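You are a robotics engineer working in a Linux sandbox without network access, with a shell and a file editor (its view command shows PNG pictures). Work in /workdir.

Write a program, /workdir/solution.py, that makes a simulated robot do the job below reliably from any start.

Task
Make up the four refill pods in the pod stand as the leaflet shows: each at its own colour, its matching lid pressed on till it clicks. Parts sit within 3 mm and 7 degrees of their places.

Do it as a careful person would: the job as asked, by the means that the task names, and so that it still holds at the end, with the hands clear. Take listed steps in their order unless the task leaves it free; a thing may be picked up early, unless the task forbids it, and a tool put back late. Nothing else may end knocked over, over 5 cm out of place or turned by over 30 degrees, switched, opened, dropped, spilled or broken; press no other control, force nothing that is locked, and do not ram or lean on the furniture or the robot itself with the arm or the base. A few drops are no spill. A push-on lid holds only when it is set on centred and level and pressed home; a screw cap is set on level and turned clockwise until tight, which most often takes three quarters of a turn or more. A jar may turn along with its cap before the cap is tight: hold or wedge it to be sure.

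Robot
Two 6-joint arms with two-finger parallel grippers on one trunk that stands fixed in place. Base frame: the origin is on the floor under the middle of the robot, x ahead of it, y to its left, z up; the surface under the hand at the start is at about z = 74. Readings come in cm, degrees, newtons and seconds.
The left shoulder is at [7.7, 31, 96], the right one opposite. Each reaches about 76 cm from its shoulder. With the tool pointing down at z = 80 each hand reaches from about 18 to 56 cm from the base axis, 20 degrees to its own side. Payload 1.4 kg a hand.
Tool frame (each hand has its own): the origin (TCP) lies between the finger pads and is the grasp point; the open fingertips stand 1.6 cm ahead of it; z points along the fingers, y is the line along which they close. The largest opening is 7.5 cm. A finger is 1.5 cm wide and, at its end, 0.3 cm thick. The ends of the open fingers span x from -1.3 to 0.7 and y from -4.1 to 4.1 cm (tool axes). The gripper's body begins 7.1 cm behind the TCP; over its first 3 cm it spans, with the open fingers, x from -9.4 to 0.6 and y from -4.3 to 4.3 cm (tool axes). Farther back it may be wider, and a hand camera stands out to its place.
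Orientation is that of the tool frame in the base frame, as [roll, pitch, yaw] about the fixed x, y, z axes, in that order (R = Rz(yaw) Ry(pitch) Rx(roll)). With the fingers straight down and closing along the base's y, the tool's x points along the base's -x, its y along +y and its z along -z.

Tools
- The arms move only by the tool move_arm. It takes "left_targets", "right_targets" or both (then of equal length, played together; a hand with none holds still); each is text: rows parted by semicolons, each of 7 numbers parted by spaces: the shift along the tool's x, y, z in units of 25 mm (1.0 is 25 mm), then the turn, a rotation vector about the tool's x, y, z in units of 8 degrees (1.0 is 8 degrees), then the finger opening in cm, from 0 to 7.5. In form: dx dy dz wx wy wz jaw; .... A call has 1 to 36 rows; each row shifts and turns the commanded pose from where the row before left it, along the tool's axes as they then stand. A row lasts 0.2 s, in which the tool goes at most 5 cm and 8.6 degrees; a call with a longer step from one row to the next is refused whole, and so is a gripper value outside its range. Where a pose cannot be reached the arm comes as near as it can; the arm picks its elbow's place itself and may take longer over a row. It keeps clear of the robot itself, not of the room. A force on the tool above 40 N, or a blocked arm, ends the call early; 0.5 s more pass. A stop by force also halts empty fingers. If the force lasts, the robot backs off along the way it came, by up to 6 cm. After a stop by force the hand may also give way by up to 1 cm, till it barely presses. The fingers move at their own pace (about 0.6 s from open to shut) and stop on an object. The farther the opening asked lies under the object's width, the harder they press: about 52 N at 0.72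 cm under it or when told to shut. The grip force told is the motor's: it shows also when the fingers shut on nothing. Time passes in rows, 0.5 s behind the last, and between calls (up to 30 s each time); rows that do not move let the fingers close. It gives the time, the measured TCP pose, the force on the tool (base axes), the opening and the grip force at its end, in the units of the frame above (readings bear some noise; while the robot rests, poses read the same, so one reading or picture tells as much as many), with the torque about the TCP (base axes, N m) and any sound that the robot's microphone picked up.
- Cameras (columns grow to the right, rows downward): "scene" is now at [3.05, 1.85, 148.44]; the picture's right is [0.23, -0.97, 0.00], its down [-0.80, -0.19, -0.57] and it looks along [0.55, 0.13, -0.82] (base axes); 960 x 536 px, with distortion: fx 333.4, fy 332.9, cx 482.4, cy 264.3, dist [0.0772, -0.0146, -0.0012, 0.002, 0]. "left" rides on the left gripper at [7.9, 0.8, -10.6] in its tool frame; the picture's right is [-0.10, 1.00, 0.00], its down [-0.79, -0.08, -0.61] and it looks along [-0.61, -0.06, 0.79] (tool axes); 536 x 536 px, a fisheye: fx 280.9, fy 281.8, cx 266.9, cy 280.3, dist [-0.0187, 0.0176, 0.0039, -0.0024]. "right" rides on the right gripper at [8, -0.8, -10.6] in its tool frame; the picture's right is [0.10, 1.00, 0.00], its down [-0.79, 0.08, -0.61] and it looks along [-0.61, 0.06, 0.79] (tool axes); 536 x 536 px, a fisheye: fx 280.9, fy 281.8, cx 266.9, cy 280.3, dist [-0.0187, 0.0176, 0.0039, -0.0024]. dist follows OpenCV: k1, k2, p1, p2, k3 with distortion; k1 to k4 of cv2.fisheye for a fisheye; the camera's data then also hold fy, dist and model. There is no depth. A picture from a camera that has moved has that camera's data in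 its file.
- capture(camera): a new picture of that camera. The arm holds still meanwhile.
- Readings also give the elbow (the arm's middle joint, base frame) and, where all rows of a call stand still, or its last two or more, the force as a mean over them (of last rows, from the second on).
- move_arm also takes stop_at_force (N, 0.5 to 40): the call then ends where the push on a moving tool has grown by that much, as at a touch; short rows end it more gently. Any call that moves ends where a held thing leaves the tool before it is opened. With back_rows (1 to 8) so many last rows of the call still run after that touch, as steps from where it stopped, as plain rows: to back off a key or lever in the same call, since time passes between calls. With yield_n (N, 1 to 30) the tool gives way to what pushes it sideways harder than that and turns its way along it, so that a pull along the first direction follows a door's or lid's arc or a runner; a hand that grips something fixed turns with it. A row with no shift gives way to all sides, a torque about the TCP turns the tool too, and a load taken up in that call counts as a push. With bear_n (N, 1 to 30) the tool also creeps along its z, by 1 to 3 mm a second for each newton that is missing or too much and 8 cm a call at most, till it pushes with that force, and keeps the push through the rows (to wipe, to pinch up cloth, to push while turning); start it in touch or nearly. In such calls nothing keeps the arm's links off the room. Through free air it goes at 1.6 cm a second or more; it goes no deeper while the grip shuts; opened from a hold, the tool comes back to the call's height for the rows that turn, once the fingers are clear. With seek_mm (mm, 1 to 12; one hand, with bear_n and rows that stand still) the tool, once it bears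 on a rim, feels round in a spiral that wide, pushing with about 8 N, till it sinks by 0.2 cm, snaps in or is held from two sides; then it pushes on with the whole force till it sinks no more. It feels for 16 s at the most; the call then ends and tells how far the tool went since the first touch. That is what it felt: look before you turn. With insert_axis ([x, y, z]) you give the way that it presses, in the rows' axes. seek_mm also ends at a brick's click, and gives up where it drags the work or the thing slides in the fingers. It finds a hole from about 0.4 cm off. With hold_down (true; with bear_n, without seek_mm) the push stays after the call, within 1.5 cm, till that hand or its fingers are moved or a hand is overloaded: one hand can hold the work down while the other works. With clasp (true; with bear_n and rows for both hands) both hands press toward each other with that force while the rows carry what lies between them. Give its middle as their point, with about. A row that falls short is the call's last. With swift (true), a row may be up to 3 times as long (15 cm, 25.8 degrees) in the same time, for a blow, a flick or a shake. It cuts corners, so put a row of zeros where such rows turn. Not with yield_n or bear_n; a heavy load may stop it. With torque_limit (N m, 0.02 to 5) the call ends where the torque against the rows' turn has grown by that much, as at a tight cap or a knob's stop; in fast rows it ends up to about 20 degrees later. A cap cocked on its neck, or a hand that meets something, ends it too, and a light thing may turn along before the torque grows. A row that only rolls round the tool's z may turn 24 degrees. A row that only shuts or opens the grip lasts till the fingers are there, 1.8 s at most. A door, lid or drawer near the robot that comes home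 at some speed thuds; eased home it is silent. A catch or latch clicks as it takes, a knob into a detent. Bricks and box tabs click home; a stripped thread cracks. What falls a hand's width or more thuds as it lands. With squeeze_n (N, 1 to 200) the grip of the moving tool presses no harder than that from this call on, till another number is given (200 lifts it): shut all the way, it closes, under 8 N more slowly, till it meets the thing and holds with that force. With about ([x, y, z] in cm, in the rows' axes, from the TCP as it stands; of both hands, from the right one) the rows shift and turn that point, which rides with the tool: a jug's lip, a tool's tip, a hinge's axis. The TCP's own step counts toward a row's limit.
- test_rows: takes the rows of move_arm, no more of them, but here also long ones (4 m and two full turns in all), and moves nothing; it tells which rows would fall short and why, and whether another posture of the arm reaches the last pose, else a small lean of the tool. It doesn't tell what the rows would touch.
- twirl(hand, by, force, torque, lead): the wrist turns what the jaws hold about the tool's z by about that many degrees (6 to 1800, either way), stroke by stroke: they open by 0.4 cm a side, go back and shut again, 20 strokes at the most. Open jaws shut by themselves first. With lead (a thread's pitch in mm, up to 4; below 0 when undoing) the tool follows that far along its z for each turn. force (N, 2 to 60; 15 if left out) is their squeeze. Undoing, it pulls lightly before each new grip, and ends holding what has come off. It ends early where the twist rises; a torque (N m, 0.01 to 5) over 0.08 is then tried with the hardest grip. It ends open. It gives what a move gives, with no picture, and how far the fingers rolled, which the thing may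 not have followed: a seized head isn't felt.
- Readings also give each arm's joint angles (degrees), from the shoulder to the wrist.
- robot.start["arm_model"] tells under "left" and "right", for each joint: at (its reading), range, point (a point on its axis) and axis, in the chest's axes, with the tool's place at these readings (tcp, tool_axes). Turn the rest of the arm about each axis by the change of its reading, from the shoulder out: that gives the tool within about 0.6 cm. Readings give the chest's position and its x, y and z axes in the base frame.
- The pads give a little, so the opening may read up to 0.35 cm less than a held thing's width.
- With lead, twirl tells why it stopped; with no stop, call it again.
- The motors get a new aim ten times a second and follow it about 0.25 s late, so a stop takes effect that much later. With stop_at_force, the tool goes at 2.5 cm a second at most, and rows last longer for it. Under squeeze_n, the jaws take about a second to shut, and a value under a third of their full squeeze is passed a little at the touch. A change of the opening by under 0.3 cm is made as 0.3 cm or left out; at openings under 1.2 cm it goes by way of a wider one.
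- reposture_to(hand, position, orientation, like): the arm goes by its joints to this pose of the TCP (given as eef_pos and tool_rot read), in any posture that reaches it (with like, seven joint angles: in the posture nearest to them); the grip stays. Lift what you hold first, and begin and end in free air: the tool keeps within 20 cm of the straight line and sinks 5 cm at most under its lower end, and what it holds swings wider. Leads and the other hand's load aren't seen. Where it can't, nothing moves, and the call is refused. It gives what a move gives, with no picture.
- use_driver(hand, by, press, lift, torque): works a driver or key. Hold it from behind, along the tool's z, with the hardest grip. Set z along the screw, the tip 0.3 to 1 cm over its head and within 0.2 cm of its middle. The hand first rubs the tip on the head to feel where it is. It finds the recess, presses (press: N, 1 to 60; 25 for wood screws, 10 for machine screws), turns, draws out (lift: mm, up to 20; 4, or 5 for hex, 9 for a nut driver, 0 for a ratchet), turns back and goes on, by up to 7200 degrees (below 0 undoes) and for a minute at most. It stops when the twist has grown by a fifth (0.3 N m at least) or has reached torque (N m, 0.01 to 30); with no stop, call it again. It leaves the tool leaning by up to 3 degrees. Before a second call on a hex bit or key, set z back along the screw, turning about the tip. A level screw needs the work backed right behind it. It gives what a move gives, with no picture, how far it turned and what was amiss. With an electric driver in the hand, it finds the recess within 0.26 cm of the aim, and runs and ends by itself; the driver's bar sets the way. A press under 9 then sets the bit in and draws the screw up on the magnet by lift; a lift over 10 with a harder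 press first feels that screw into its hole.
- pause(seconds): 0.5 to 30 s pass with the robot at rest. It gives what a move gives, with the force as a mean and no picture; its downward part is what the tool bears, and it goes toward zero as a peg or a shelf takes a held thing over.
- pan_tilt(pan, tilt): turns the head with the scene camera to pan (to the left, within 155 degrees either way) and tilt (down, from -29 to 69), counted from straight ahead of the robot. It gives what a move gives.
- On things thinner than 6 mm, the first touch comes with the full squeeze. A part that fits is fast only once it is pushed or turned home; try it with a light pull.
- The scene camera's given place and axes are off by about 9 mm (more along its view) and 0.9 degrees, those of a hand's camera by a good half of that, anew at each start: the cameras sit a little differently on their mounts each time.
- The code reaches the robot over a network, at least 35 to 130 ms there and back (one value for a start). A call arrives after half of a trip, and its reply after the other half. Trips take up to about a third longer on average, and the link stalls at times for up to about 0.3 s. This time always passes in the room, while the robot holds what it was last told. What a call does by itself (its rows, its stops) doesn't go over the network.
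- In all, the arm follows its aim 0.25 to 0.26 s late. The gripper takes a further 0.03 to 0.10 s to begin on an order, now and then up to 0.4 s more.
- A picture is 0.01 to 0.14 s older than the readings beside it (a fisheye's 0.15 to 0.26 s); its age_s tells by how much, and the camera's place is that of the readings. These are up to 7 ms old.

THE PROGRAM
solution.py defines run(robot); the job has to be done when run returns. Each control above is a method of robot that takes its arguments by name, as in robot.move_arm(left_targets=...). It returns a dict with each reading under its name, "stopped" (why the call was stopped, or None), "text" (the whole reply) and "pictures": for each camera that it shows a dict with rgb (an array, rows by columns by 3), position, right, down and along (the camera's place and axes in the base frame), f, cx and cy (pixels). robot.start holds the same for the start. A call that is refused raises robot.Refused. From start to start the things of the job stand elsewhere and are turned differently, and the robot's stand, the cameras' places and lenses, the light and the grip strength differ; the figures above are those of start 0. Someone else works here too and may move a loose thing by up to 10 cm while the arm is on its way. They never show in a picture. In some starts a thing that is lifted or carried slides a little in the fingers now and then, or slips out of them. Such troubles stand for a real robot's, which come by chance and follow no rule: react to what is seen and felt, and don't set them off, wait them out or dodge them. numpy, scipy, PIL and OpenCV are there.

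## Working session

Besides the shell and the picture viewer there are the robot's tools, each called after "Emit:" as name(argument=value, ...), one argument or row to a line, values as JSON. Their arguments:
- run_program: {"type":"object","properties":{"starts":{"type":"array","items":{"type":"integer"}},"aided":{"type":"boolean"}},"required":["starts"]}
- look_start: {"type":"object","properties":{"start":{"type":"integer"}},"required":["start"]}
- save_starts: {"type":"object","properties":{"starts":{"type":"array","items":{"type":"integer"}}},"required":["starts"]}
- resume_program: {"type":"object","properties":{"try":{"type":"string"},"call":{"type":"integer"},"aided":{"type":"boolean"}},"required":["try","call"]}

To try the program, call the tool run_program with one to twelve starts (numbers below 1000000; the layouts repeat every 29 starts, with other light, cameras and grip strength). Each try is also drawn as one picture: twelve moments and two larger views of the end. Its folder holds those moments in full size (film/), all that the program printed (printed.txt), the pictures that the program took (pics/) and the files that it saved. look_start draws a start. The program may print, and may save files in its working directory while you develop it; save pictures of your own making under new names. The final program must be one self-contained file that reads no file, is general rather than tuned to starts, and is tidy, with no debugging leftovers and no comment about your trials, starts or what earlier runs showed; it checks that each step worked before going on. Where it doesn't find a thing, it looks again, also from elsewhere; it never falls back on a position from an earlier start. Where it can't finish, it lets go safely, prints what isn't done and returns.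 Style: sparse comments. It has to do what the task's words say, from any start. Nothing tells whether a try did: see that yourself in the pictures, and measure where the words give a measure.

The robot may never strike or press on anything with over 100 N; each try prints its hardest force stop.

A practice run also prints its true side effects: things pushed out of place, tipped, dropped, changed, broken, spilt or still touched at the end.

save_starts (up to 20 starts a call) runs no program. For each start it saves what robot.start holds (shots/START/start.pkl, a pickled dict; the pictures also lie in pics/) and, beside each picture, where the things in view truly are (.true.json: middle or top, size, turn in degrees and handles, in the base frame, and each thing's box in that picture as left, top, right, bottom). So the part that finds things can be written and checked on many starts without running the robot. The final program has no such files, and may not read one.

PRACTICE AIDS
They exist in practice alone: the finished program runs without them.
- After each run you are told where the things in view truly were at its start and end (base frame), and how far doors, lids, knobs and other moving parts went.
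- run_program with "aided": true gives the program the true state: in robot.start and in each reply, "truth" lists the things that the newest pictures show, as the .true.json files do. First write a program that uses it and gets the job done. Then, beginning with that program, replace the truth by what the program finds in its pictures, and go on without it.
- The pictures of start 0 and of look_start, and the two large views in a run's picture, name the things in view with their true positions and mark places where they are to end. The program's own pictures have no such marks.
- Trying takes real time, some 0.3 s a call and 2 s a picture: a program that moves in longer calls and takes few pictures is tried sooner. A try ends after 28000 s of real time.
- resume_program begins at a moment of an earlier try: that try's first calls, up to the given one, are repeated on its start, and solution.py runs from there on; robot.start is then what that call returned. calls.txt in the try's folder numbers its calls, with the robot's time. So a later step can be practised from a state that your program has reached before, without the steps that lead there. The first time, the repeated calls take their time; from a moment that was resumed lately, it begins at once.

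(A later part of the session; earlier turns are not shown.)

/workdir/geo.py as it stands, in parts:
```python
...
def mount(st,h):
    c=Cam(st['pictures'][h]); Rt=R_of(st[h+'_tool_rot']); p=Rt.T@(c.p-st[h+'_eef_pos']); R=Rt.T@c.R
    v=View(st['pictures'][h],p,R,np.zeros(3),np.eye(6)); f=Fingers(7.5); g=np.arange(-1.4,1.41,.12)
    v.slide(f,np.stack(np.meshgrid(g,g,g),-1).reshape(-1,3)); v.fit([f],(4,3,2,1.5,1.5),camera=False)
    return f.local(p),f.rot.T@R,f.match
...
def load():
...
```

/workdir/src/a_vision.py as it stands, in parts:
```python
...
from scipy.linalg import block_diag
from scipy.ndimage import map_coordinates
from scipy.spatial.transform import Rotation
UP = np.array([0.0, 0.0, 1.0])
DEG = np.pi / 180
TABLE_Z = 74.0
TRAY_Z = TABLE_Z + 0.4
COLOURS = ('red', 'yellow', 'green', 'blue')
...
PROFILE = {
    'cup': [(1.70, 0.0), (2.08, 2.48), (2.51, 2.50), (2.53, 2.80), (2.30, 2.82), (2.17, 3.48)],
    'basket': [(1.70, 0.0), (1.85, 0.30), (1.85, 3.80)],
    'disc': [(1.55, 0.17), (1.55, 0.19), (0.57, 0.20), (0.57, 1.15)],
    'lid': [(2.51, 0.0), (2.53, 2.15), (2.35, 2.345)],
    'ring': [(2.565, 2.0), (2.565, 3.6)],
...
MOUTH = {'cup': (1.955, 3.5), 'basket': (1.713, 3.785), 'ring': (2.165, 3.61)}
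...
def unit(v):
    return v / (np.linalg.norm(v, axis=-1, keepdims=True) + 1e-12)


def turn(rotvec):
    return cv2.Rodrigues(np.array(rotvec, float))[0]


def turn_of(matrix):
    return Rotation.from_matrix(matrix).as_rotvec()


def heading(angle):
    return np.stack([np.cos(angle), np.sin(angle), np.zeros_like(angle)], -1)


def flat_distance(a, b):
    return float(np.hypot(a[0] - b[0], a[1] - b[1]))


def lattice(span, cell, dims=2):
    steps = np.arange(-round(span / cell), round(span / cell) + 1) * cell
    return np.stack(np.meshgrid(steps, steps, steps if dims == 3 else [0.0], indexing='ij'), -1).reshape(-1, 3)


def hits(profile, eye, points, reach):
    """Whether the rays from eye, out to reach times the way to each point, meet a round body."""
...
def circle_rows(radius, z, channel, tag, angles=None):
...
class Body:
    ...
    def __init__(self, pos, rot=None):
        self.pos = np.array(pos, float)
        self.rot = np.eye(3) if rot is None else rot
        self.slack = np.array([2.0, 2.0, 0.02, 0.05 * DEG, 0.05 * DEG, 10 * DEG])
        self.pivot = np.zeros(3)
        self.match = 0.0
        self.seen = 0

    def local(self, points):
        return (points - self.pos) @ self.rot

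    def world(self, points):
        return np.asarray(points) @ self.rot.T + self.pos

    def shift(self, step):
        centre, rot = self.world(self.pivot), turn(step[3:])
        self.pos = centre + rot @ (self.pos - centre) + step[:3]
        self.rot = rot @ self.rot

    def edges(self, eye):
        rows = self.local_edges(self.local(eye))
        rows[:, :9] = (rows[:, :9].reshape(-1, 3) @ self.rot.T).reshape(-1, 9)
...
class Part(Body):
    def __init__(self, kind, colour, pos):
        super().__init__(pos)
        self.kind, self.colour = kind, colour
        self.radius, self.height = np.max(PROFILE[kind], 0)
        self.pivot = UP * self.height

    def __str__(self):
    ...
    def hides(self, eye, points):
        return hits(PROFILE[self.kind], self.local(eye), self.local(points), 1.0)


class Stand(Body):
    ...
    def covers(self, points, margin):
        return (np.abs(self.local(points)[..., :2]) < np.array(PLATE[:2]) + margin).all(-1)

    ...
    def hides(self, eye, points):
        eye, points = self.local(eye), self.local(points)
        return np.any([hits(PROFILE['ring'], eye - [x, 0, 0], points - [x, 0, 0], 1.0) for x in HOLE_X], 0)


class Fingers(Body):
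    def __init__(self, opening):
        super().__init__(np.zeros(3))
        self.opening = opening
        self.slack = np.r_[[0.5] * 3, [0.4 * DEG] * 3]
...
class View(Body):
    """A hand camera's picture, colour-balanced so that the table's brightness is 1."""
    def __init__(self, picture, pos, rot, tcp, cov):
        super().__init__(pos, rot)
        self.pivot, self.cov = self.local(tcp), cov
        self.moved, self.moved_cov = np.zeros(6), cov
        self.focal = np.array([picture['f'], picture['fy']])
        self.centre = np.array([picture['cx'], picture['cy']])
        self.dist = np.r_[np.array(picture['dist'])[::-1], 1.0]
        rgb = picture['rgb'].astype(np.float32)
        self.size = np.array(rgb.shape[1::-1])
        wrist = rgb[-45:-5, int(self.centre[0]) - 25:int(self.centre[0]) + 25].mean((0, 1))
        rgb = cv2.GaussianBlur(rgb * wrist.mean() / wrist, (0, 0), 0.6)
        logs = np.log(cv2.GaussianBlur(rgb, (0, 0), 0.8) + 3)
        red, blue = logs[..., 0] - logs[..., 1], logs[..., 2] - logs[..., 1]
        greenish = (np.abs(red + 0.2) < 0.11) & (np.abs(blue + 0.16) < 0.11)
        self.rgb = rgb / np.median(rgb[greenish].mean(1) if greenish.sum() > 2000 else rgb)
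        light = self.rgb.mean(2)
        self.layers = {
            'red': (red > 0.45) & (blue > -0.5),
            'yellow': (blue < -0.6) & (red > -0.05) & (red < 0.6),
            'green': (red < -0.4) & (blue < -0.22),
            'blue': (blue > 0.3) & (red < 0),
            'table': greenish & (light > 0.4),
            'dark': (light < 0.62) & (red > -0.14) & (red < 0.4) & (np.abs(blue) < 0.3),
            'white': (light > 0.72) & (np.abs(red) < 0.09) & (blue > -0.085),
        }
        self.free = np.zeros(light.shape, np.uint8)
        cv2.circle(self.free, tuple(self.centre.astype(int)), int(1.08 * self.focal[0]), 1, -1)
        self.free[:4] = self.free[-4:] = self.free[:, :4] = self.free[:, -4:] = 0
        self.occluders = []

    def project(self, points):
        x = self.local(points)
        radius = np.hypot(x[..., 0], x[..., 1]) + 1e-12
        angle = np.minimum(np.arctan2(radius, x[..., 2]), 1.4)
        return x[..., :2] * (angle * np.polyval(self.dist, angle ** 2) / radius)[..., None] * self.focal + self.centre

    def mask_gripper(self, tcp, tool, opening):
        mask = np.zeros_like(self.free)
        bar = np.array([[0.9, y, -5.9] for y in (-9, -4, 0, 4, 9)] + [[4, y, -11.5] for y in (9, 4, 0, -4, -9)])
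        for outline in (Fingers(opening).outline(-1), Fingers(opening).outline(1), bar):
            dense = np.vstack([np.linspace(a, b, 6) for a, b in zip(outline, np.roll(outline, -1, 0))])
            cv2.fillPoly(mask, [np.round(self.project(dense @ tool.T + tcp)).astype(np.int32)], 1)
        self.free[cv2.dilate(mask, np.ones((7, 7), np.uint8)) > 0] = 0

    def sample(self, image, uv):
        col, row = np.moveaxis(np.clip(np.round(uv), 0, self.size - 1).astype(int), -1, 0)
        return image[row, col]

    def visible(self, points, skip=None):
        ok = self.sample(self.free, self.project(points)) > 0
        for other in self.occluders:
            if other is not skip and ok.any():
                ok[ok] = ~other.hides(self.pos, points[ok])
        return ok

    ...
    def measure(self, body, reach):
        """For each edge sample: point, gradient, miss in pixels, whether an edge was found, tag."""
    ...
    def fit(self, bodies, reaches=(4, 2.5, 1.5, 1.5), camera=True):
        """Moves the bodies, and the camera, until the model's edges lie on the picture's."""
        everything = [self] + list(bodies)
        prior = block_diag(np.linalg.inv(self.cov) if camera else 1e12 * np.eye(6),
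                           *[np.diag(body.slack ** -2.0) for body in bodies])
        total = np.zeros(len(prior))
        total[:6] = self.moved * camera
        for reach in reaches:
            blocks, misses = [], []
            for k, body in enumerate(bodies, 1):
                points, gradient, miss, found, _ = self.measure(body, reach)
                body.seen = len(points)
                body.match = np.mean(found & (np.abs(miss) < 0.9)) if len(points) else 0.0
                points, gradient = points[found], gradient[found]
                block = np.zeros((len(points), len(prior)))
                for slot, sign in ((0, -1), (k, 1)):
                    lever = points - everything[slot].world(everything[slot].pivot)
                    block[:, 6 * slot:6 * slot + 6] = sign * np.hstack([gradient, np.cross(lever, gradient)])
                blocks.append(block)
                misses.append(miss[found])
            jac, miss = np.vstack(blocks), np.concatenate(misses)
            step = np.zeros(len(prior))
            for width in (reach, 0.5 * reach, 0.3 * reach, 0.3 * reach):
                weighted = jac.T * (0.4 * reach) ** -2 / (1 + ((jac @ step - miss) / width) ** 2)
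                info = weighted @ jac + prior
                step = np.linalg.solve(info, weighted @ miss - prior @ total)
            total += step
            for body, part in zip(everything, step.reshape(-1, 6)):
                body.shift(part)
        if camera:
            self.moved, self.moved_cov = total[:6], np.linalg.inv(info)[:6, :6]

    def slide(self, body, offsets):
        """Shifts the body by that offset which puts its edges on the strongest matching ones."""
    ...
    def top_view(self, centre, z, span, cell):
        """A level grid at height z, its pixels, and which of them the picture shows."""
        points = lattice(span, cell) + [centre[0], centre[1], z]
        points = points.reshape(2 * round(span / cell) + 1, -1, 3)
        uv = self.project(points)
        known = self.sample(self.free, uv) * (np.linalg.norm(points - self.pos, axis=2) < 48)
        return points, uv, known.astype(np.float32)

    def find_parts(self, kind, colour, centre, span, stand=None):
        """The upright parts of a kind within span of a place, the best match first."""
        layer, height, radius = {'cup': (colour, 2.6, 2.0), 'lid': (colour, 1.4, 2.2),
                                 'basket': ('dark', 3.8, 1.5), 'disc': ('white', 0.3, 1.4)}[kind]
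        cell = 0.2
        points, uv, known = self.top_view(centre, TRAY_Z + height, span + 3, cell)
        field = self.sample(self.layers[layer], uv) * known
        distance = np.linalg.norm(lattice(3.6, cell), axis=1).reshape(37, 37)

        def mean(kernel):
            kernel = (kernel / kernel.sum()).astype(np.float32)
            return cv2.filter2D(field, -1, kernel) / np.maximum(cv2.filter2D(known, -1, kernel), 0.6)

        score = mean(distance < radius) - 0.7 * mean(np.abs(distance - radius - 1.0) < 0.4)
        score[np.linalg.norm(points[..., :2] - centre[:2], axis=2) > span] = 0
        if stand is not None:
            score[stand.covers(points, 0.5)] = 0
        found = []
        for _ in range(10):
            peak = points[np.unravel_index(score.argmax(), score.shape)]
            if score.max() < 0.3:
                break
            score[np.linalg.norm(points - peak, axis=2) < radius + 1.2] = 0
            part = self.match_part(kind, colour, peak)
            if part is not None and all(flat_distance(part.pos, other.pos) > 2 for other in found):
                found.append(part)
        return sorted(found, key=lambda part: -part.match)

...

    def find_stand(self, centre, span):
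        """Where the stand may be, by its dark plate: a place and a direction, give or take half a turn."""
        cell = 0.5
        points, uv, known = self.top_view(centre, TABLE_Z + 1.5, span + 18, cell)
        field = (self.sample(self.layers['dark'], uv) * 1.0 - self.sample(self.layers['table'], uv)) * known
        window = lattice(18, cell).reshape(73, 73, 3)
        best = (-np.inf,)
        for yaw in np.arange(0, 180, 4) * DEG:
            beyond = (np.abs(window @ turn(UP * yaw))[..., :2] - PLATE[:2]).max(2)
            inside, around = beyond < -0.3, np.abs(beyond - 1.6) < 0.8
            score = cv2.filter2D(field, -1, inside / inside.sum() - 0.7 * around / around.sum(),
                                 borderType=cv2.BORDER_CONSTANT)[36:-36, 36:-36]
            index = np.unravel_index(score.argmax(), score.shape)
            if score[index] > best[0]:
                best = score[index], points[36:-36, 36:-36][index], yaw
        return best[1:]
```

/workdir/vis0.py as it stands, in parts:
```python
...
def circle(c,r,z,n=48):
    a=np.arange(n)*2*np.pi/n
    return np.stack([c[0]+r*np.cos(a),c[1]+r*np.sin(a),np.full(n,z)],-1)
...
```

View /workdir/tmp/a.png

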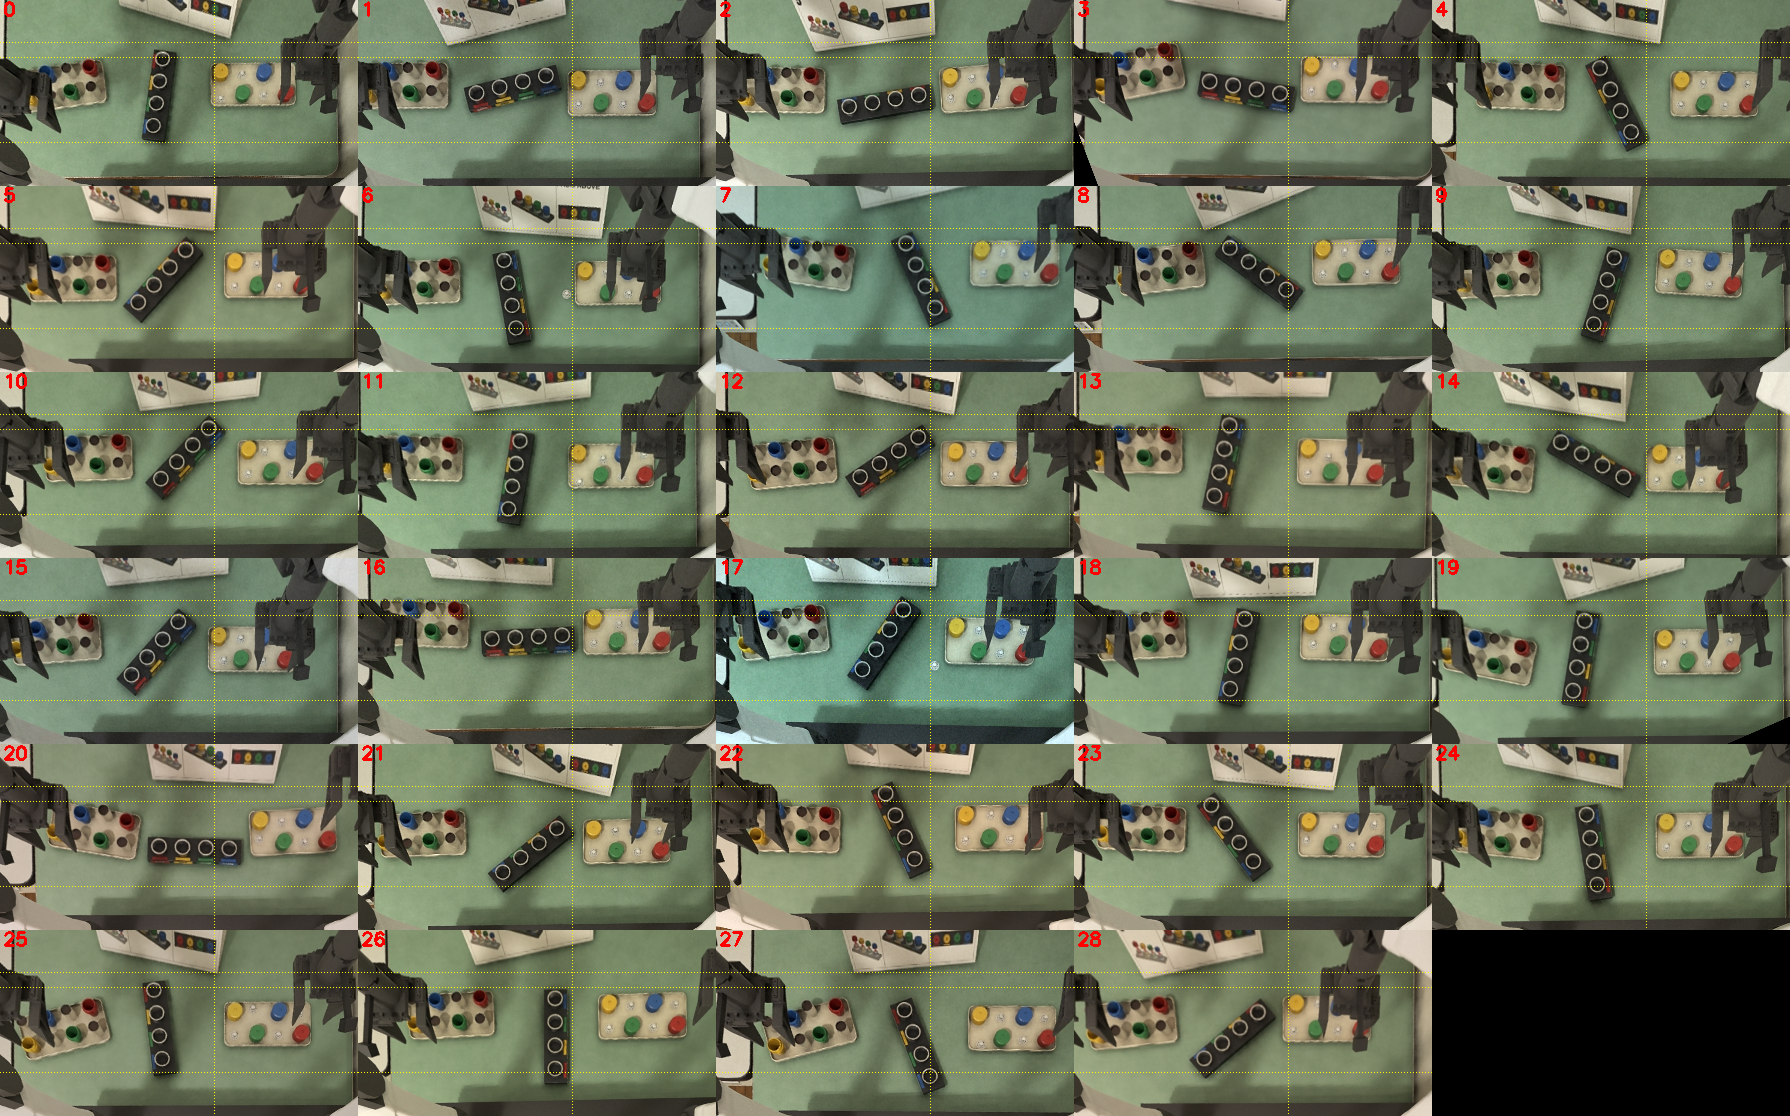

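```bash
cd /workdir; cat > src/b_arm.py <<'E'


def tool(yaw, tilt):
    """Fingers down, leaning by tilt toward the heading yaw; the camera is on the near side."""
    return turn(UP * yaw) @ turn([0, np.pi - tilt, 0])


def camera_axes(picture):
    return Rotation.from_matrix(np.array([picture['right'], picture['down'], picture['along']]).T).as_matrix()


class Arm:
    """Moves a hand in true coordinates. The errors of its readings are learnt from its pictures."""
    JOINTS = [0, 1, 3, 4, 5, 6]

    def __init__(self, robot, side):
        self.robot, self.side = robot, side
        model = robot.start['arm_model'][side]
        chest, axes = np.array(robot.start['chest position']), np.array(robot.start['chest axes'])
        self.at = np.array(model['at'])[self.JOINTS] * DEG
        self.limits = np.array(model['range'])[self.JOINTS].T * DEG
        self.points = np.array(model['point'])[self.JOINTS] @ axes + chest
        self.axes = unit(np.array(model['axis'])[self.JOINTS] @ axes)
        self.tip = model['tcp'] @ axes + chest, Rotation.from_matrix((model['tool_axes'] @ axes).T).as_matrix()
        # Joint offsets, sag of three joints, shift of the base, turn of the camera's mount.
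        self.errors = np.zeros(15)
        self.errors_cov = np.diag(np.r_[np.array([1.5, 1.5, 1.5, 3, 3, 3, 0.5, 0.5, 0.5]) * DEG,
                                        [0.7] * 3, [0.4 * DEG] * 3] ** 2)
        self.rest = np.zeros(3), np.eye(3)
        self.note(robot.start)
        self.jaw = OPEN
        picture = robot.start['pictures'][side]
        self.given_lens = (picture['position'] - self.read_pos) @ self.read_rot, self.read_rot.T @ camera_axes(picture)
        self.lens, self.lens_fits = self.given_lens, []
        self.find_lens(picture)

    def note(self, reply):
        self.read_pos = np.array(reply[self.side + '_eef_pos'])
        self.read_rot = Rotation.from_euler('xyz', reply[self.side + '_tool_rot'], degrees=True).as_matrix()
        self.q = np.array(reply[self.side + '_joint angles'])[self.JOINTS] * DEG
        self.opening = reply[self.side + '_grip_width']
        self.force = np.array(reply[self.side + '_wrist_force'])

    def find_lens(self, picture):
        """Finds how the camera sits on the hand from the outline of the open fingers."""
        view, fingers = View(picture, *self.given_lens, np.zeros(3), np.eye(6)), Fingers(self.opening)
        view.slide(fingers, lattice(1.44, 0.12, 3))
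        view.fit([fingers], (4, 3, 2, 1.5, 1.5), camera=False)
        if fingers.match > 0.85:
            self.lens_fits.append(np.r_[fingers.local(self.given_lens[0]), turn_of(fingers.rot.T)])
            mean = np.median(self.lens_fits, 0)
            self.lens = mean[:3], turn(mean[3:]) @ self.given_lens[1]

    def forward(self, q):
        rot, shift, points, axes = np.eye(3), np.zeros(3), [], []
        for point, axis, angle in zip(self.points, self.axes, q - self.at):
            points.append(rot @ point + shift)
            axes.append(rot @ axis)
            rot = rot @ turn(axis * angle)
            shift = points[-1] - rot @ point
        pos = rot @ self.tip[0] + shift
        return pos, rot @ self.tip[1], np.hstack([np.cross(axes, pos - np.array(points)), axes]).T

    def inverse(self, pos, rot, margin=0.0):
        """Joint angles for a read pose, and whether they reach it that far inside their limits."""
        q, weight = self.at, np.array([1, 1, 1, 20, 20, 20])
        for _ in range(25):
            now_pos, now_rot, jac = self.forward(q)
            miss = weight * np.r_[pos - now_pos, turn_of(rot @ now_rot.T)]
            if np.linalg.norm(miss) < 0.05:
                return q, True
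            jac = jac * weight[:, None]
            step = np.linalg.solve(jac.T @ jac + 0.3 * np.eye(6), jac.T @ miss)
            q = np.clip(q + step * min(1, 0.5 / np.abs(step).max()), self.limits[0] + margin, self.limits[1] - margin)
        return q, False

    def deviation(self, q):
        """Shift and turn from the read to the true pose, and how they depend on the errors."""
        pos, rot, jac = self.forward(q)
        lever = jac[2, 1:4] / 30
        true_pos, true_rot, _ = self.forward(q + self.errors[:6] + np.r_[0, self.errors[6:9] * lever, 0, 0])
        return (true_pos - pos + self.errors[9:12] + self.rest[0],
                self.rest[1] @ true_rot @ turn(self.errors[12:]) @ rot.T,
                np.hstack([jac, jac[:, 1:4] * lever, block_diag(np.eye(3), rot)]))

    def pose(self):
        shift, spin, _ = self.deviation(self.q)
        return self.read_pos + shift, spin @ self.read_rot

    def as_read(self, pos, rot, rounds=2):
        shift, spin, _ = self.deviation(self.q)
        for _ in range(rounds):
            shift, spin, _ = self.deviation(self.inverse(pos - shift, spin.T @ rot)[0])
        return pos - shift, spin.T @ rot

    def bearing(self, pos):
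        return np.arctan2(pos[1] - self.points[0, 1], pos[0] - self.points[0, 0])

    def reaches(self, pos, rot):
        q, ok = self.inverse(*self.as_read(pos, rot, 1), margin=5 * DEG)
        return ok and np.linalg.svd(self.forward(q)[2][:3, :3], compute_uv=False)[-1] > 3.0

    def send(self, rows, **options):
        text = ';'.join(' '.join(f'{value:.5f}' for value in (*row, self.jaw)) for row in rows)
        reply = self.robot.move_arm(**{self.side + '_targets': text}, **options)
        self.note(reply)
        return reply

    def move(self, pos, rot, pace=3.0, **options):
        """Goes straight to a true pose, by pace cm a row."""
        pos, rot = self.as_read(pos, rot)
        shift, spin = (pos - self.read_pos) @ self.read_rot, turn_of(self.read_rot.T @ rot)
        count = min(35, int(max(np.linalg.norm(shift) / pace, np.linalg.norm(spin) / (7 * DEG))) + 1)
        rows = [np.r_[shift @ turn(spin * k / count) / 2.5, spin / (8 * DEG)] / count for k in range(count)]
        return self.send(rows + [np.zeros(6)], **options)

    def grip(self, jaw, **options):
        self.jaw = jaw
        return self.send([np.zeros(6)] * 2, **options)

    def look(self):
        picture = self.robot.capture(camera=self.side)['pictures'][self.side]
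        self.read_rot = camera_axes(picture) @ self.given_lens[1].T
        self.read_pos = picture['position'] - self.read_rot @ self.given_lens[0]
        if len(self.lens_fits) < 3 and self.opening > OPEN - 0.1:
            self.find_lens(picture)
        self.rest = np.zeros(3), np.eye(3)
        (pos, rot), basis = self.pose(), self.deviation(self.q)[2]
        cov = basis @ self.errors_cov @ basis.T + np.diag([0.06] * 3 + [0.2 * DEG] * 3) ** 2
        view = View(picture, pos + rot @ self.lens[0], rot @ self.lens[1], pos, cov)
        view.mask_gripper(pos, rot, self.opening)
        return view

    def learn(self, view):
        """Takes over the pose that a fitted view has found for the hand."""
        gain = self.errors_cov @ self.deviation(self.q)[2].T @ np.linalg.inv(view.cov)
        self.errors = self.errors + gain @ view.moved
        self.errors_cov = self.errors_cov - gain @ (view.cov - view.moved_cov) @ gain.T
        pos, rot = self.pose()
        self.rest = view.world(view.pivot) - pos, view.rot @ self.lens[1].T @ rot.T
E
sed -i 's/^TRAY_Z = TABLE_Z + 0.4/TRAY_Z = TABLE_Z + 0.4\nOPEN = 7.5/' src/a_vision.py
cat > src/z_dev.py <<'E'


# ---------------------------------------------------------------- development hooks
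import pickle as _pickle, time as _time, traceback as _tb, os as _os
np.set_printoptions(suppress=True, precision=2, linewidth=200)


def log(*a):
    with open('debug.txt', 'a') as f:
        print(*[round(float(x), 2) if isinstance(x, (float, np.floating)) else x for x in a], file=f)


class Recorder:
    def __init__(self, robot):
        self._r, self.start, self.Refused, self.n, self.rec, self.truth = robot, robot.start, robot.Refused, 0, [], robot.start.get('truth')
        global REC
        REC = self

    def __getattr__(self, name):
        def call(**k):
            self.n += 1
            r = getattr(self._r, name)(**k)
            s = dict(r)
            if r.get('pictures'):
                s['pictures'] = {c: {a: b for a, b in p.items() if a != 'rgb'} for c, p in r['pictures'].items()}
            self.rec.append((name, k, s))
            if r.get('truth'):
                self.truth = r['truth']
            if name != 'capture':
                extra = [l for l in r['text'].split('\n') if l and not l.startswith(('left_', 'right_', 'time', 'chest', 'head', 'left joints', 'right joints', 'truth'))]
                if extra:
                    log('   #%d' % self.n, extra)
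            return r
        return call

    def save(self):
        _pickle.dump(dict(start=dict(self.start), rec=self.rec), open('rec.pkl', 'wb'))


def overlay(view, bodies, sc=2):
    im = cv2.resize(np.clip(view.rgb[..., ::-1] * 120, 0, 255).astype(np.uint8), None, fx=sc, fy=sc, interpolation=cv2.INTER_CUBIC)
    for b in bodies:
        P, g, m, f, t = view.measure(b, 1.5)
        for u, ok in zip(view.project(P), f & (np.abs(m) < .9)):
            cv2.circle(im, tuple(np.round(((u + .5) * sc - .5) * 16).astype(int)), 12, (0, 255, 255) if ok else (255, 0, 255), -1, cv2.LINE_AA, 4)
    return im


_run = run


def run(robot):
    rec = Recorder(robot)
    t0 = _time.time()
    try:
        _run(rec)
    except Exception:
        log(_tb.format_exc())
        print(_tb.format_exc()[-600:])
    finally:
        rec.save()
        log('calls', rec.n, 'wall', _time.time() - t0, 'cpu', _time.process_time())
E
cat > tmp/exp1.py <<'E'


def run(robot):
    for side,places in (('left',[((44,48,82),25),((44,12,82),20)]),('right',[((36,-10,82),15)])):
        arm = Arm(robot, side)
        log(side,'lens',arm.lens_fits)
        for p,t in places:
            p=np.array(p,float); R=tool(arm.bearing(p),t*DEG)
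            arm.move(p+[0,0,12],R); arm.move(p+[0,0,4],R)
            rng=np.random.default_rng(1)
            for k in range(5):
                goal=p+[*rng.normal(0,.3,2),4]
                arm.move(goal+[0,0,1],R)
                for dz in (0,0,0,0,-1,-1.5,-2,-2.5,-3):
                    arm.move(goal+[0,0,dz],R,pace=1)
                    a,b=arm.pose(); log(k,dz,(a-goal-[0,0,dz])@turn(UP*arm.bearing(p)),turn_of(b@R.T)/DEG,arm.force)
            arm.move(p+[0,0,12],R)
            for side_ in (-1,1):
                arm.move(p+[0,side_*4,12],tool(arm.bearing(p),10*DEG)); arm.look()
        arm.move(np.array([28,(38 if side=='left' else -30),96.]),tool(0,0))
E
cat > mk.sh <<'E'
#!/bin/sh
# mk.sh job-file : dev build
cat src/a_vision.py src/b_arm.py "$@" src/z_dev.py > solution.py
E
chmod +x mk.sh; ./mk.sh tmp/exp1.py
```

```text
(no output)
```

Emit:
run_program(
  starts=[3],
  aided=true,
)

```text
start 3: the program ran to its end; ended at 188 s after 173 calls; force stops 0; side effects: none; picture: runs/007_start3/film.png
truly, at the start (base frame, cm): pod stand middle [47.6, 14.9, 75.8], turned -99.0 degrees; pod cup middle [59.8, 41.3, 76.1], turned 12.0 degrees; coffee basket middle [49.2, 54.6, 76.3], turned 12.0 degrees; spreader disc middle [48.5, -7.1, 75.0], turned 0.0 degrees; pod cup middle [47.6, 62.0, 76.1], turned 12.0 degrees; coffee basket middle [52.4, 39.7, 76.3], turned 12.0 degrees; spreader disc middle [48.5, -22.3, 75.0], turned 0.0 degrees; pod cup middle [50.8, 47.2, 76.1], turned 12.0 degrees; coffee basket middle [55.1, 63.6, 76.3], turned 12.0 degrees; spreader disc middle [57.3, -14.9, 75.0], turned -132.0 degrees; pod cup middle [56.6, 56.2, 76.1], turned 12.0 degrees; coffee basket middle [58.2, 48.8, 76.3], turned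 12.0 degrees; spreader disc middle [56.1, -29.9, 75.0], turned 0.0 degrees; pod lid middle [48.5, -29.9, 75.6], turned 0.0 degrees; pod lid middle [56.1, -7.1, 75.6], turned 0.0 degrees; pod lid middle [48.5, -14.7, 75.6], turned 0.0 degrees
truly, at the end (base frame, cm): pod stand middle [47.6, 14.9, 75.8], turned -99.0 degrees; pod cup middle [59.8, 41.3, 76.1], turned 12.0 degrees; coffee basket middle [49.2, 54.6, 76.3], turned 12.0 degrees; spreader disc middle [48.5, -7.1, 75.0], turned 0.0 degrees; pod cup middle [47.6, 62.0, 76.1], turned 12.0 degrees; coffee basket middle [52.4, 39.7, 76.3], turned 12.0 degrees; spreader disc middle [48.5, -22.3, 75.0], turned 0.0 degrees; pod cup middle [50.8, 47.2, 76.1], turned 12.0 degrees; coffee basket middle [55.1, 63.6, 76.3], turned 12.0 degrees; spreader disc middle [57.3, -14.9, 75.0], turned -132.0 degrees; pod cup middle [56.6, 56.2, 76.1], turned 12.0 degrees; coffee basket middle [58.2, 48.8, 76.3], turned 12.0 degrees; spreader disc middle [56.1, -29.9, 75.0], turned 0.0 degrees; pod lid middle [48.5, -29.9, 75.6], turned 0.0 degrees; pod lid middle [56.1, -7.1, 75.6], turned 0.0 degrees; pod lid middle [48.5, -14.7, 75.6], turned 0.0 degrees
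```

```bash
cd /workdir; grep -v '^   #' runs/007_start3/debug.txt | sed -n '1,46p;92,120p;$p' | cut -c1-110; grep '^   #' runs/007_start3/debug.txt | head -3
```

```text
left lens []
0 0 [0.02 0.02 0.29] [-0.08 -0.04  0.09] [0.5 0.2 0.7]
0 0 [ 0.01  0.   -0.06] [-0.08 -0.04  0.09] [-0.2 -0.1  1.2]
0 0 [-0.04 -0.   -0.13] [0.08 0.04 0.08] [-0.4 -0.1 -0.5]
0 0 [0.19 0.02 0.04] [ 0.25 -0.32  0.18] [-1.5 -0.4 -1.1]
0 -1 [-0.09 -0.03  0.2 ] [ 0.25  0.12 -0.24] [-0.2  0.1  1.6]
0 -1.5 [-0.04  0.06 -0.09] [-0.25  0.32 -0.11] [-0.5 -0.5  0.1]
0 -2 [ 0.06 -0.01 -0.04] [ 0.09 -0.18  0.14] [-1.5 -0.7  1.3]
0 -2.5 [ 0.02 -0.    0.01] [0.   0.   0.14] [ 0.3 -0.8  1.5]
0 -3 [-0.05  0.02 -0.03] [0.   0.   0.14] [ 0.7 -1.   1.5]
1 0 [0.   0.02 0.32] [-0.09  0.18 -0.16] [ 0.4 -0.5  0.7]
1 0 [-0.07  0.02 -0.07] [-0.12 -0.17  0.15] [ 0.8 -0.6  0.6]
1 0 [-0.01 -0.05 -0.03] [ 0.17 -0.14  0.08] [-0.5  0.2 -0.3]
1 0 [ 0.11 -0.04  0.02] [ 0.21 -0.23  0.08] [-2.  -0.7  0.1]
1 -1 [-0.05  0.06  0.02] [-0.21  0.45  0.14] [-0.2  0.8  0.3]
1 -1.5 [0.03 0.05 0.07] [-0.04  0.09  0.24] [ 0.9 -0.3  0.8]
1 -2 [-0.01 -0.06 -0.04] [-0.08 -0.26 -0.15] [-0.2 -0.3  0.1]
1 -2.5 [-0.03 -0.07 -0.02] [-0.04 -0.13 -0.11] [-1.1  0.2 -0.7]
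1 -3 [ 0.03  0.01 -0.02] [0.29 0.25 0.  ] [0.6 0.8 0.4]
2 0 [-0.    0.04  0.28] [-0.16 -0.08  0.15] [0.6 0.3 0.2]
2 0 [ 0.01  0.06 -0.03] [-0.12  0.05 -0.01] [-0.4  0.  -0.2]
2 0 [-0.07 -0.01 -0.07] [-0.17  0.14 -0.11] [ 1.1  0.9 -1.5]
2 0 [ 0.06  0.02 -0.03] [-0.08 -0.04 -0.01] [-1.4 -0.6 -0.2]
2 -1 [-0.04 -0.08  0.12] [ 0.08  0.04 -0.12] [1.3 0.3 0.3]
2 -1.5 [0.05 0.01 0.01] [ 0.33 -0.06 -0.04] [ 0.2 -0.2  1.1]
2 -2 [-0.08  0.04 -0.02] [-0.04  0.09  0.04] [ 0.  -0.1  1.5]
2 -2.5 [ 0.04 -0.02  0.02] [-0.04  0.09 -0.06] [-0.2  0.5  1. ]
2 -3 [0.01 0.03 0.01] [ 0.   -0.22 -0.01] [0.1 0.4 1.2]
3 0 [ 0.   -0.12  0.21] [-0.13  0.27 -0.16] [-0.7 -0.2  0. ]
3 0 [-0.03  0.09 -0.11] [-0.12  0.05 -0.01] [ 0.9 -0.6  0.5]
3 0 [-0.02  0.03 -0.08] [-0.12  0.05 -0.01] [-0.4  0.3 -0.2]
3 0 [ 0.06 -0.01  0.04] [ 0.29  0.03 -0.14] [-0.4 -0.6 -1.9]
3 -1 [ 0.01 -0.04  0.23] [ 0.29  0.03 -0.14] [ 0.  -0.7  0.7]
3 -1.5 [-0.01  0.03  0.  ] [-0.2  -0.43 -0.13] [0.  0.  1.5]
3 -2 [-0.1  -0.06 -0.05] [-0.21  0.23  0.19] [-0.7  0.5  0.6]
3 -2.5 [ 0.14 -0.01  0.04] [0.16 0.08 0.22] [-0.3  0.4  0.4]
3 -3 [-0.02  0.1  -0.02] [0.12 0.17 0.02] [-0.6 -0.3  1.4]
4 0 [-0.01 -0.04  0.16] [-0.08 -0.04 -0.21] [-0.3  0.1  0.6]
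4 0 [-0.02 -0.06  0.02] [-0.12  0.05  0.09] [-0.5  0.7  0.5]
4 0 [-0.04  0.04  0.  ] [-0.08 -0.04  0.19] [-0.6  0.   1. ]
4 0 [-0.04  0.03 -0.01] [-0.12  0.05  0.19] [ 0.2 -0.3  1.4]
4 -1 [ 0.11 -0.02  0.1 ] [ 0.25 -0.1  -0.18] [-0.1  0.2  0.9]
4 -1.5 [ 0.02  0.02 -0.04] [ 0.17 -0.14 -0.12] [-0.5 -0.2  0.3]
4 -2 [-0.05 -0.05 -0.07] [-0.08 -0.04 -0.21] [ 0.   0.1 -0.6]
4 -2.5 [ 0.04 -0.01  0.12] [-0.08 -0.04  0.09] [-0.5 -0.4  0. ]
4 -3 [-0.09  0.07 -0.04] [-0.12  0.05  0.19] [ 0.5 -0.4  0.2]
right lens [array([  7.75,  -0.5 , -10.75,  -0.01,   0.  ,   0.  ])]
0 0 [ 0.01 -0.1   0.28] [-0.02 -0.14  0.37] [ 0.8 -0.1  1.2]
0 0 [-0.03 -0.05  0.  ] [-0.08 -0.05  0.07] [ 0.5 -1.   1. ]
0 0 [-0.02  0.03 -0.01] [-0.08 -0.05  0.07] [-0.2  0.2  1.1]
0 0 [-0.02 -0.03 -0.06] [-0.06  0.08 -0.11] [-0.5 -0.2 -0.1]
0 -1 [ 0.03 -0.    0.07] [-0.06  0.08 -0.11] [0.2 0.9 1.1]
0 -1.5 [-0.01 -0.01 -0.02] [-0.11  0.17 -0.11] [ 0.  -0.2  1.5]
0 -2 [ 0.07 -0.    0.08] [-0.06  0.08 -0.11] [-1.1 -0.2  0.6]
0 -2.5 [ 0.   -0.01 -0.24] [ 0.06 -0.08 -0.21] [ 1.4  1.5 -0.6]
0 -3 [-0.01  0.05  0.19] [ 0.06 -0.08 -0.01] [-0.8 -0.6  0.8]
1 0 [0.03 0.08 0.38] [-0.05 -0.27  0.14] [0.2 0.  1.2]
1 0 [-0.03 -0.05 -0.13] [-0.25  0.2   0.07] [-0.8 -0.4  0.9]
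1 0 [-0.07  0.02 -0.16] [0.05 0.27 0.04] [ 1.6  1.5 -0.5]
1 0 [ 0.07 -0.04 -0.05] [0.08 0.05 0.02] [-0.6  0.2  0.1]
1 -1 [ 0.01 -0.02  0.28] [ 0.14 -0.03  0.02] [ 0.  -0.4  1.2]
1 -1.5 [-0.09  0.08  0.04] [0.08 0.05 0.12] [-0.1 -0.2  0.6]
1 -2 [ 0.02  0.03 -0.14] [0.08 0.05 0.02] [-0.3 -0.6  0.3]
1 -2.5 [0.01 0.02 0.08] [0.08 0.05 0.02] [ 0.  -0.1  0.2]
1 -3 [ 0.02 -0.   -0.01] [0.08 0.05 0.02] [-0.1  0.2  1.2]
2 0 [-0.    0.03  0.28] [ 0.19 -0.11 -0.28] [0.  0.1 0.9]
2 0 [-0.01  0.    0.  ] [-0.19  0.11 -0.33] [ 0.2 -0.4  0.1]
2 0 [ 0.02 -0.04 -0.05] [-0.17  0.25 -0.11] [-0.6 -1.1  0.5]
2 0 [ 0.   -0.01 -0.11] [ 0.06 -0.08 -0.01] [1.6 0.6 0. ]
2 -1 [0.03 0.01 0.22] [ 0.22 -0.33 -0.01] [-0.5 -0.7  1.1]
2 -1.5 [-0.01  0.05 -0.15] [-0.27  0.06  0.04] [-1.8 -0.2 -1. ]
2 -2 [ 0.06 -0.01  0.19] [-0.22 -0.02 -0.06] [-0.6 -1.1  0.8]
2 -2.5 [-0.04 -0.07 -0.07] [ 0.11 -0.17 -0.21] [-0.7 -0.9 -0.4]
2 -3 [-0.02 -0.01  0.03] [0.05 0.27 0.04] [-1.   0.3  0.8]
3 0 [0.02 0.09 0.22] [ 0.06 -0.08  0.29] [-0.3  0.   0.5]
calls 173 wall 213.45 cpu 8.81
```

```bash
cd /workdir; python3 - <<'E'
import re
s=open('src/a_vision.py').read()

s=s.replace('''        self.pivot = np.zeros(3)
        self.match = 0.0
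''','''        self.pivot = np.zeros(3)
        self.moved = np.zeros(6)
        self.match = 0.0
''')
s=s.replace('''        self.rot = rot @ self.rot

''','''        self.rot = rot @ self.rot
        self.moved = self.moved + step

''')
s=s.replace('''    def __init__(self, kind, colour, pos):
        super().__init__(pos)
        self.kind, self.colour = kind, colour
        self.radius, self.height = np.max(PROFILE[kind], 0)
        self.pivot = UP * self.height
''','''    def __init__(self, kind, colour, pos, rot=None):
        super().__init__(pos, rot)
        self.kind, self.colour = kind, colour
        self.radius, self.height = np.max(PROFILE[kind], 0)
        self.pivot = UP * (self.height if kind in MOUTH else self.height / 2)

    def lean(self):
        return np.arccos(np.clip(self.rot[2, 2], -1, 1))

    def placed(self, pos, rot):
        """A copy, taken from the frame with this pose into the one that holds that frame."""
        return Part(self.kind, self.colour, pos + rot @ self.pos, rot @ self.rot)

    def relative_to(self, pos, rot):
        return self.placed(-pos @ rot, rot.T)

    def doubt(self, across, height, lean):
        self.slack = np.array([across, across, height, lean + 1e-4, lean + 1e-4, 1e-4])
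        return self
''')
s=s.replace('''        return hits(PROFILE[self.kind], self.local(eye), self.local(points), 1.0)
''','''        eye, points = self.local(eye), self.local(points)
        hidden = hits(PROFILE[self.kind], eye, points, 1.0)
        if self.kind in MOUTH:
            radius, z = MOUTH[self.kind]
            crossing = eye + (points - eye) * ((eye[2] - z) / np.maximum(eye[2] - points[:, 2:], 1e-6))
            hidden &= np.maximum(np.hypot(*crossing.T[:2]), np.hypot(*points.T[:2])) > radius
        return hidden
''')
s=s.replace('''        self.pivot, self.cov = self.local(tcp), cov
        self.moved, self.moved_cov = np.zeros(6), cov
''','''        self.pivot, self.cov, self.moved_cov = self.local(tcp), cov, cov
''')
s=s.replace('''            'white': (light > 0.72) & (np.abs(red) < 0.09) & (blue > -0.085),
        }
''','''            'white': np.clip((blue + 0.25) / 0.1, 0.6, 3) * ((light > 0.55) & (np.abs(red) < 0.3) & (np.abs(blue) < 0.3)),
        }
''')
s=s.replace('''        self.occluders = []

''','''        self.whole = self.free.copy()
        self.occluders = []
        self.held = None

''')
s=s.replace('''        ok = self.sample(self.free, self.project(points)) > 0
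        for other in self.occluders:
            if other is not skip and ok.any():
''','''        between_pads = body is not None and body is self.held and body.kind != 'disc'
        ok = self.sample(self.whole if between_pads else self.free, self.project(points)) > 0
        for other in self.occluders:
            if other is not body and ok.any():
''').replace('def visible(self, points, skip=None)','def visible(self, points, body=None)')
s=s.replace('''        total = np.zeros(len(prior))
        total[:6] = self.moved * camera
''','')
s=s.replace('''            step = np.zeros(len(prior))
''','''            total = np.concatenate([self.moved * camera] + [body.moved for body in bodies])
            step = np.zeros(len(prior))
''').replace('''            total += step
''','').replace("self.moved, self.moved_cov = total[:6], np.linalg.inv(info)[:6, :6]","self.moved_cov = np.linalg.inv(info)[:6, :6]")
a=s.index('    def find_parts'); b=s.index('    def find_stand')
s=s[:a]+'''    def share(self, layer, points, body=None):
        """How much of what is in sight of these points belongs to a colour layer."""
        points = points[self.visible(points, body)]
        return float(np.mean(self.sample(self.layers[layer], self.project(points)))) if len(points) else 0.0

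    def dottedness(self, disc):
        """How well a disc's ring of twelve holes shows."""
        angles = np.arange(96) * 2 * np.pi / 96
        points = disc.world(heading(angles) * 1.15 + UP * 0.19)
        ok = self.visible(points, disc) & ~disc.hides(self.pos, points + 0.05 * UP)
        uv = self.project(points)
        level = map_coordinates(self.rgb.mean(2), [uv[:, 1], uv[:, 0]], order=1)
        level = (level - uniform_filter1d(level, 8, mode='wrap'))[ok]
        return abs(level @ np.exp(12j * angles[ok])) / (np.sqrt(ok.sum() * (level @ level) / 2) + 0.1)

    def confirms(self, part):
        """Whether a fitted part's edges and its face both look right."""
        if part.seen < 14 or part.match < 0.66:
            return False
        if part.kind == 'disc':
            return self.dottedness(part) > 0.45
        face = lattice(1.0, 0.25) + UP * (part.height + 0.03)
        return self.share(part.colour or 'dark', part.world(face), part) > 0.7

    def blobs(self, layer, height, radius, centre, span):
        """Places near a centre where a colour layer shows a round patch."""
        points, uv, known = self.top_view(centre, TRAY_Z + height, span + 3, 0.2)
        field = self.sample(self.layers[layer], uv).astype(np.float32)
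        if layer == 'white':
            known = known * (field > 0)
        distance = np.linalg.norm(lattice(3.6, 0.2), axis=1).reshape(37, 37)

        def mean(kernel):
            kernel = (kernel / kernel.sum()).astype(np.float32)
            cover = cv2.filter2D(known, -1, kernel)
            return cv2.filter2D(field * known, -1, kernel) / np.maximum(cover, 0.05), cover

        (inside, cover), (around, _) = mean(distance < radius), mean(np.abs(distance - radius - 0.9) < 0.4)
        score = (inside - around * (1.0 if layer == 'white' else 0.7)) * np.minimum(cover / 0.6, 1)
        score[np.linalg.norm(points[..., :2] - centre[:2], axis=2) > span] = 0
        for other in self.occluders:
            if other.kind == 'stand':
                score[other.covers(points, 0.5)] = 0
        peaks = []
        while score.max() > 0.3 and len(peaks) < 8:
            peaks.append(points[np.unravel_index(score.argmax(), score.shape)])
            score[np.linalg.norm(points - peaks[-1], axis=2) < radius + 1.2] = 0
        return peaks

    def find_parts(self, centre, span):
        """The parts that stand upright on the table or a tray within span of a place."""
        guesses = [(kind, colour, peak) for colour in COLOURS for kind, height in (('cup', 2.6), ('lid', 1.4))
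                   for peak in self.blobs(colour, height, 2.0, centre, span)[:2]]
        guesses += [('basket', None, peak) for peak in self.blobs('dark', 3.8, 1.5, centre, span)]
        guesses += [('disc', None, peak) for peak in self.blobs('white', 0.3, 1.4, centre, span)]
        found = []
        for part in sorted(filter(None, [self.match_part(*guess) for guess in guesses]), key=lambda part: -part.match):
            if all(flat_distance(part.pos, other.pos) > 3 and (not part.colour or str(part) != str(other))
                   for other in found):
                found.append(part)
        return found

    def match_part(self, kind, colour, near):
        sway = np.sqrt(self.moved_cov[3, 3] + self.moved_cov[4, 4])
        part = Part(kind, colour, [near[0], near[1], TRAY_Z]).doubt(3.0, 0.3 + 20 * sway, sway)
        everything = self.occluders
        self.occluders = [other for other in everything
                          if other is self.held or other.kind == 'stand' or flat_distance(other.pos, near) > 3]
        self.slide(part, lattice(1.2 if colour else 0.6, 0.1))
        self.fit([part], (4, 2.5, 1.5, 1.5) if sway > DEG else (2.5, 1.5, 1.5), camera=False)
        good = abs(part.moved[2]) < 0.9 + 50 * sway and self.confirms(part)
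        if good and self.share('table', part.world(circle_rows(part.radius + 0.6, 0, UP, 0)[:, :3]), part) > 0.45:
            part.moved[2] += TRAY_Z - TABLE_Z
        self.occluders = everything
        return part.doubt(3.0, 0.12, 0) if good else None

'''+s[b:]
s=s.replace('from scipy.ndimage import map_coordinates','from scipy.ndimage import map_coordinates, uniform_filter1d')
open('src/a_vision.py','w').write(s)
E
cat > tmp/det.py <<'E'
import sys; sys.path.insert(0,'.')
from geo import *
import time,json
from collections import defaultdict
S=defaultdict(list); t0=time.time()
for v in load():
    v.fit(v.B); B=v.occluders; v.occluders=B[:1]
    c=v.pos+v.rot[:,2]*12
    F=v.find_parts(c,20)
    for p in F:
        tr=[b for b in B if b.kind==p.kind and b.colour==p.colour and flat_distance(b.pos,p.pos)<1]
        d=np.linalg.norm(p.pos-v.pos)
        if p.kind=='lid' and p.colour=='blue' and p.pos[1]<0: continue
        S[p.kind,bool(tr),d<22].append((p.match,*(p.pos-tr[0].pos if tr else [0,0,0])))
        if not tr: print('false',v.name,p,p.pos,p.match,d)
    v.occluders=[]
    for b in B[1:]:
        if flat_distance(b.pos,c)<19 and np.linalg.norm(b.pos-v.pos)<30 and v.visible(b.world(circle_rows(b.radius,b.height/2,UP,0)[:,:3])).mean()>.95:
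            ok=any(flat_distance(b.pos,p.pos)<1 and b.kind==p.kind for p in F)
            S[b.kind,'recall',True].append((ok,0,0,0))
            if not ok:
                v.occluders=B[:1]; b.doubt(1,.3,0); v.fit([b],(2,1.5),camera=False)
                print('miss',v.name,b,'d %.0f el %.0f'%(np.linalg.norm(b.pos-v.pos),np.degrees(np.arcsin(unit(v.pos-b.pos)[2]))),'m %.2f'%b.match,b.seen,'%.2f'%(v.dottedness(b) if b.kind=='disc' else v.share(b.colour or 'dark',b.world(lattice(1,.25)+UP*(b.height+.03)),b)))
print(time.time()-t0)
for k,a in sorted(S.items(),key=str):
    a=np.array(a,float); print(k,len(a),np.percentile(a[:,0],[0,10,50,90,100]) if k[1]!='recall' else a[:,0].mean(),a[:,1:].mean(0) if k[1] is True else '',a[:,1:].std(0) if k[1] is True else '')
E
python3 tmp/det.py | sed 's/runs\///'
```

```text
false ('005_start1', 6) basket [49.947 55.793 74.751] 0.6666666666666666 23.176110773260138
miss ('006_start1', 4) basket d 26 el 24 m 0.98 41 0.00
miss ('006_start1', 4) basket d 21 el 31 m 0.90 41 0.00
miss ('006_start1', 4) basket d 29 el 21 m 1.00 41 0.00
miss ('006_start1', 5) basket d 21 el 33 m 1.00 41 0.06
miss ('006_start1', 5) basket d 15 el 46 m 1.00 41 0.09
miss ('006_start1', 5) basket d 30 el 22 m 1.00 41 0.00
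miss ('006_start1', 5) basket d 22 el 30 m 1.00 41 0.37
miss ('006_start1', 6) basket d 24 el 27 m 0.98 41 0.00
miss ('006_start1', 6) basket d 15 el 45 m 1.00 41 0.00
miss ('006_start1', 6) basket d 24 el 27 m 1.00 41 0.00
miss ('006_start1', 8) disc d 20 el 30 m 0.96 57 0.94
miss ('006_start1', 8) yellow lid d 26 el 23 m 1.00 75 0.04
miss ('006_start1', 8) green lid d 17 el 35 m 0.86 77 0.33
miss ('006_start1', 9) yellow lid d 21 el 28 m 0.99 76 0.25
107.5256495475769
('basket', 'recall', True) 45 0.7777777777777778  
('basket', False, np.False_) 1 [0.667 0.667 0.667 0.667 0.667]  
('basket', True, np.False_) 34 [0.927 0.983 1.    1.    1.   ] [ 0.089  0.03  -0.045] [0.174 0.143 0.134]
('basket', True, np.True_) 19 [0.829 0.941 1.    1.    1.   ] [-0.022  0.003  0.048] [0.054 0.033 0.084]
('cup', 'recall', True) 43 1.0  
('cup', True, np.False_) 43 [0.667 0.772 0.866 0.967 1.   ] [ 0.098  0.077 -0.03 ] [0.16  0.142 0.087]
('cup', True, np.True_) 25 [0.752 0.784 0.885 0.965 0.98 ] [ 0.007  0.004 -0.008] [0.013 0.012 0.013]
('disc', 'recall', True) 31 0.967741935483871  
('disc', True, np.False_) 18 [0.755 0.773 0.894 0.961 1.   ] [ 0.106 -0.001 -0.143] [0.113 0.141 0.112]
('disc', True, np.True_) 23 [0.786 0.895 0.966 1.    1.   ] [0.013 0.006 0.008] [0.057 0.04  0.075]
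('lid', 'recall', True) 22 0.8636363636363636  
('lid', True, np.False_) 15 [0.716 0.864 0.987 1.    1.   ] [-0.006 -0.029 -0.001] [0.029 0.038 0.029]
('lid', True, np.True_) 13 [0.667 0.715 0.854 0.959 1.   ] [-0.006 -0.008  0.009] [0.015 0.019 0.026]
```

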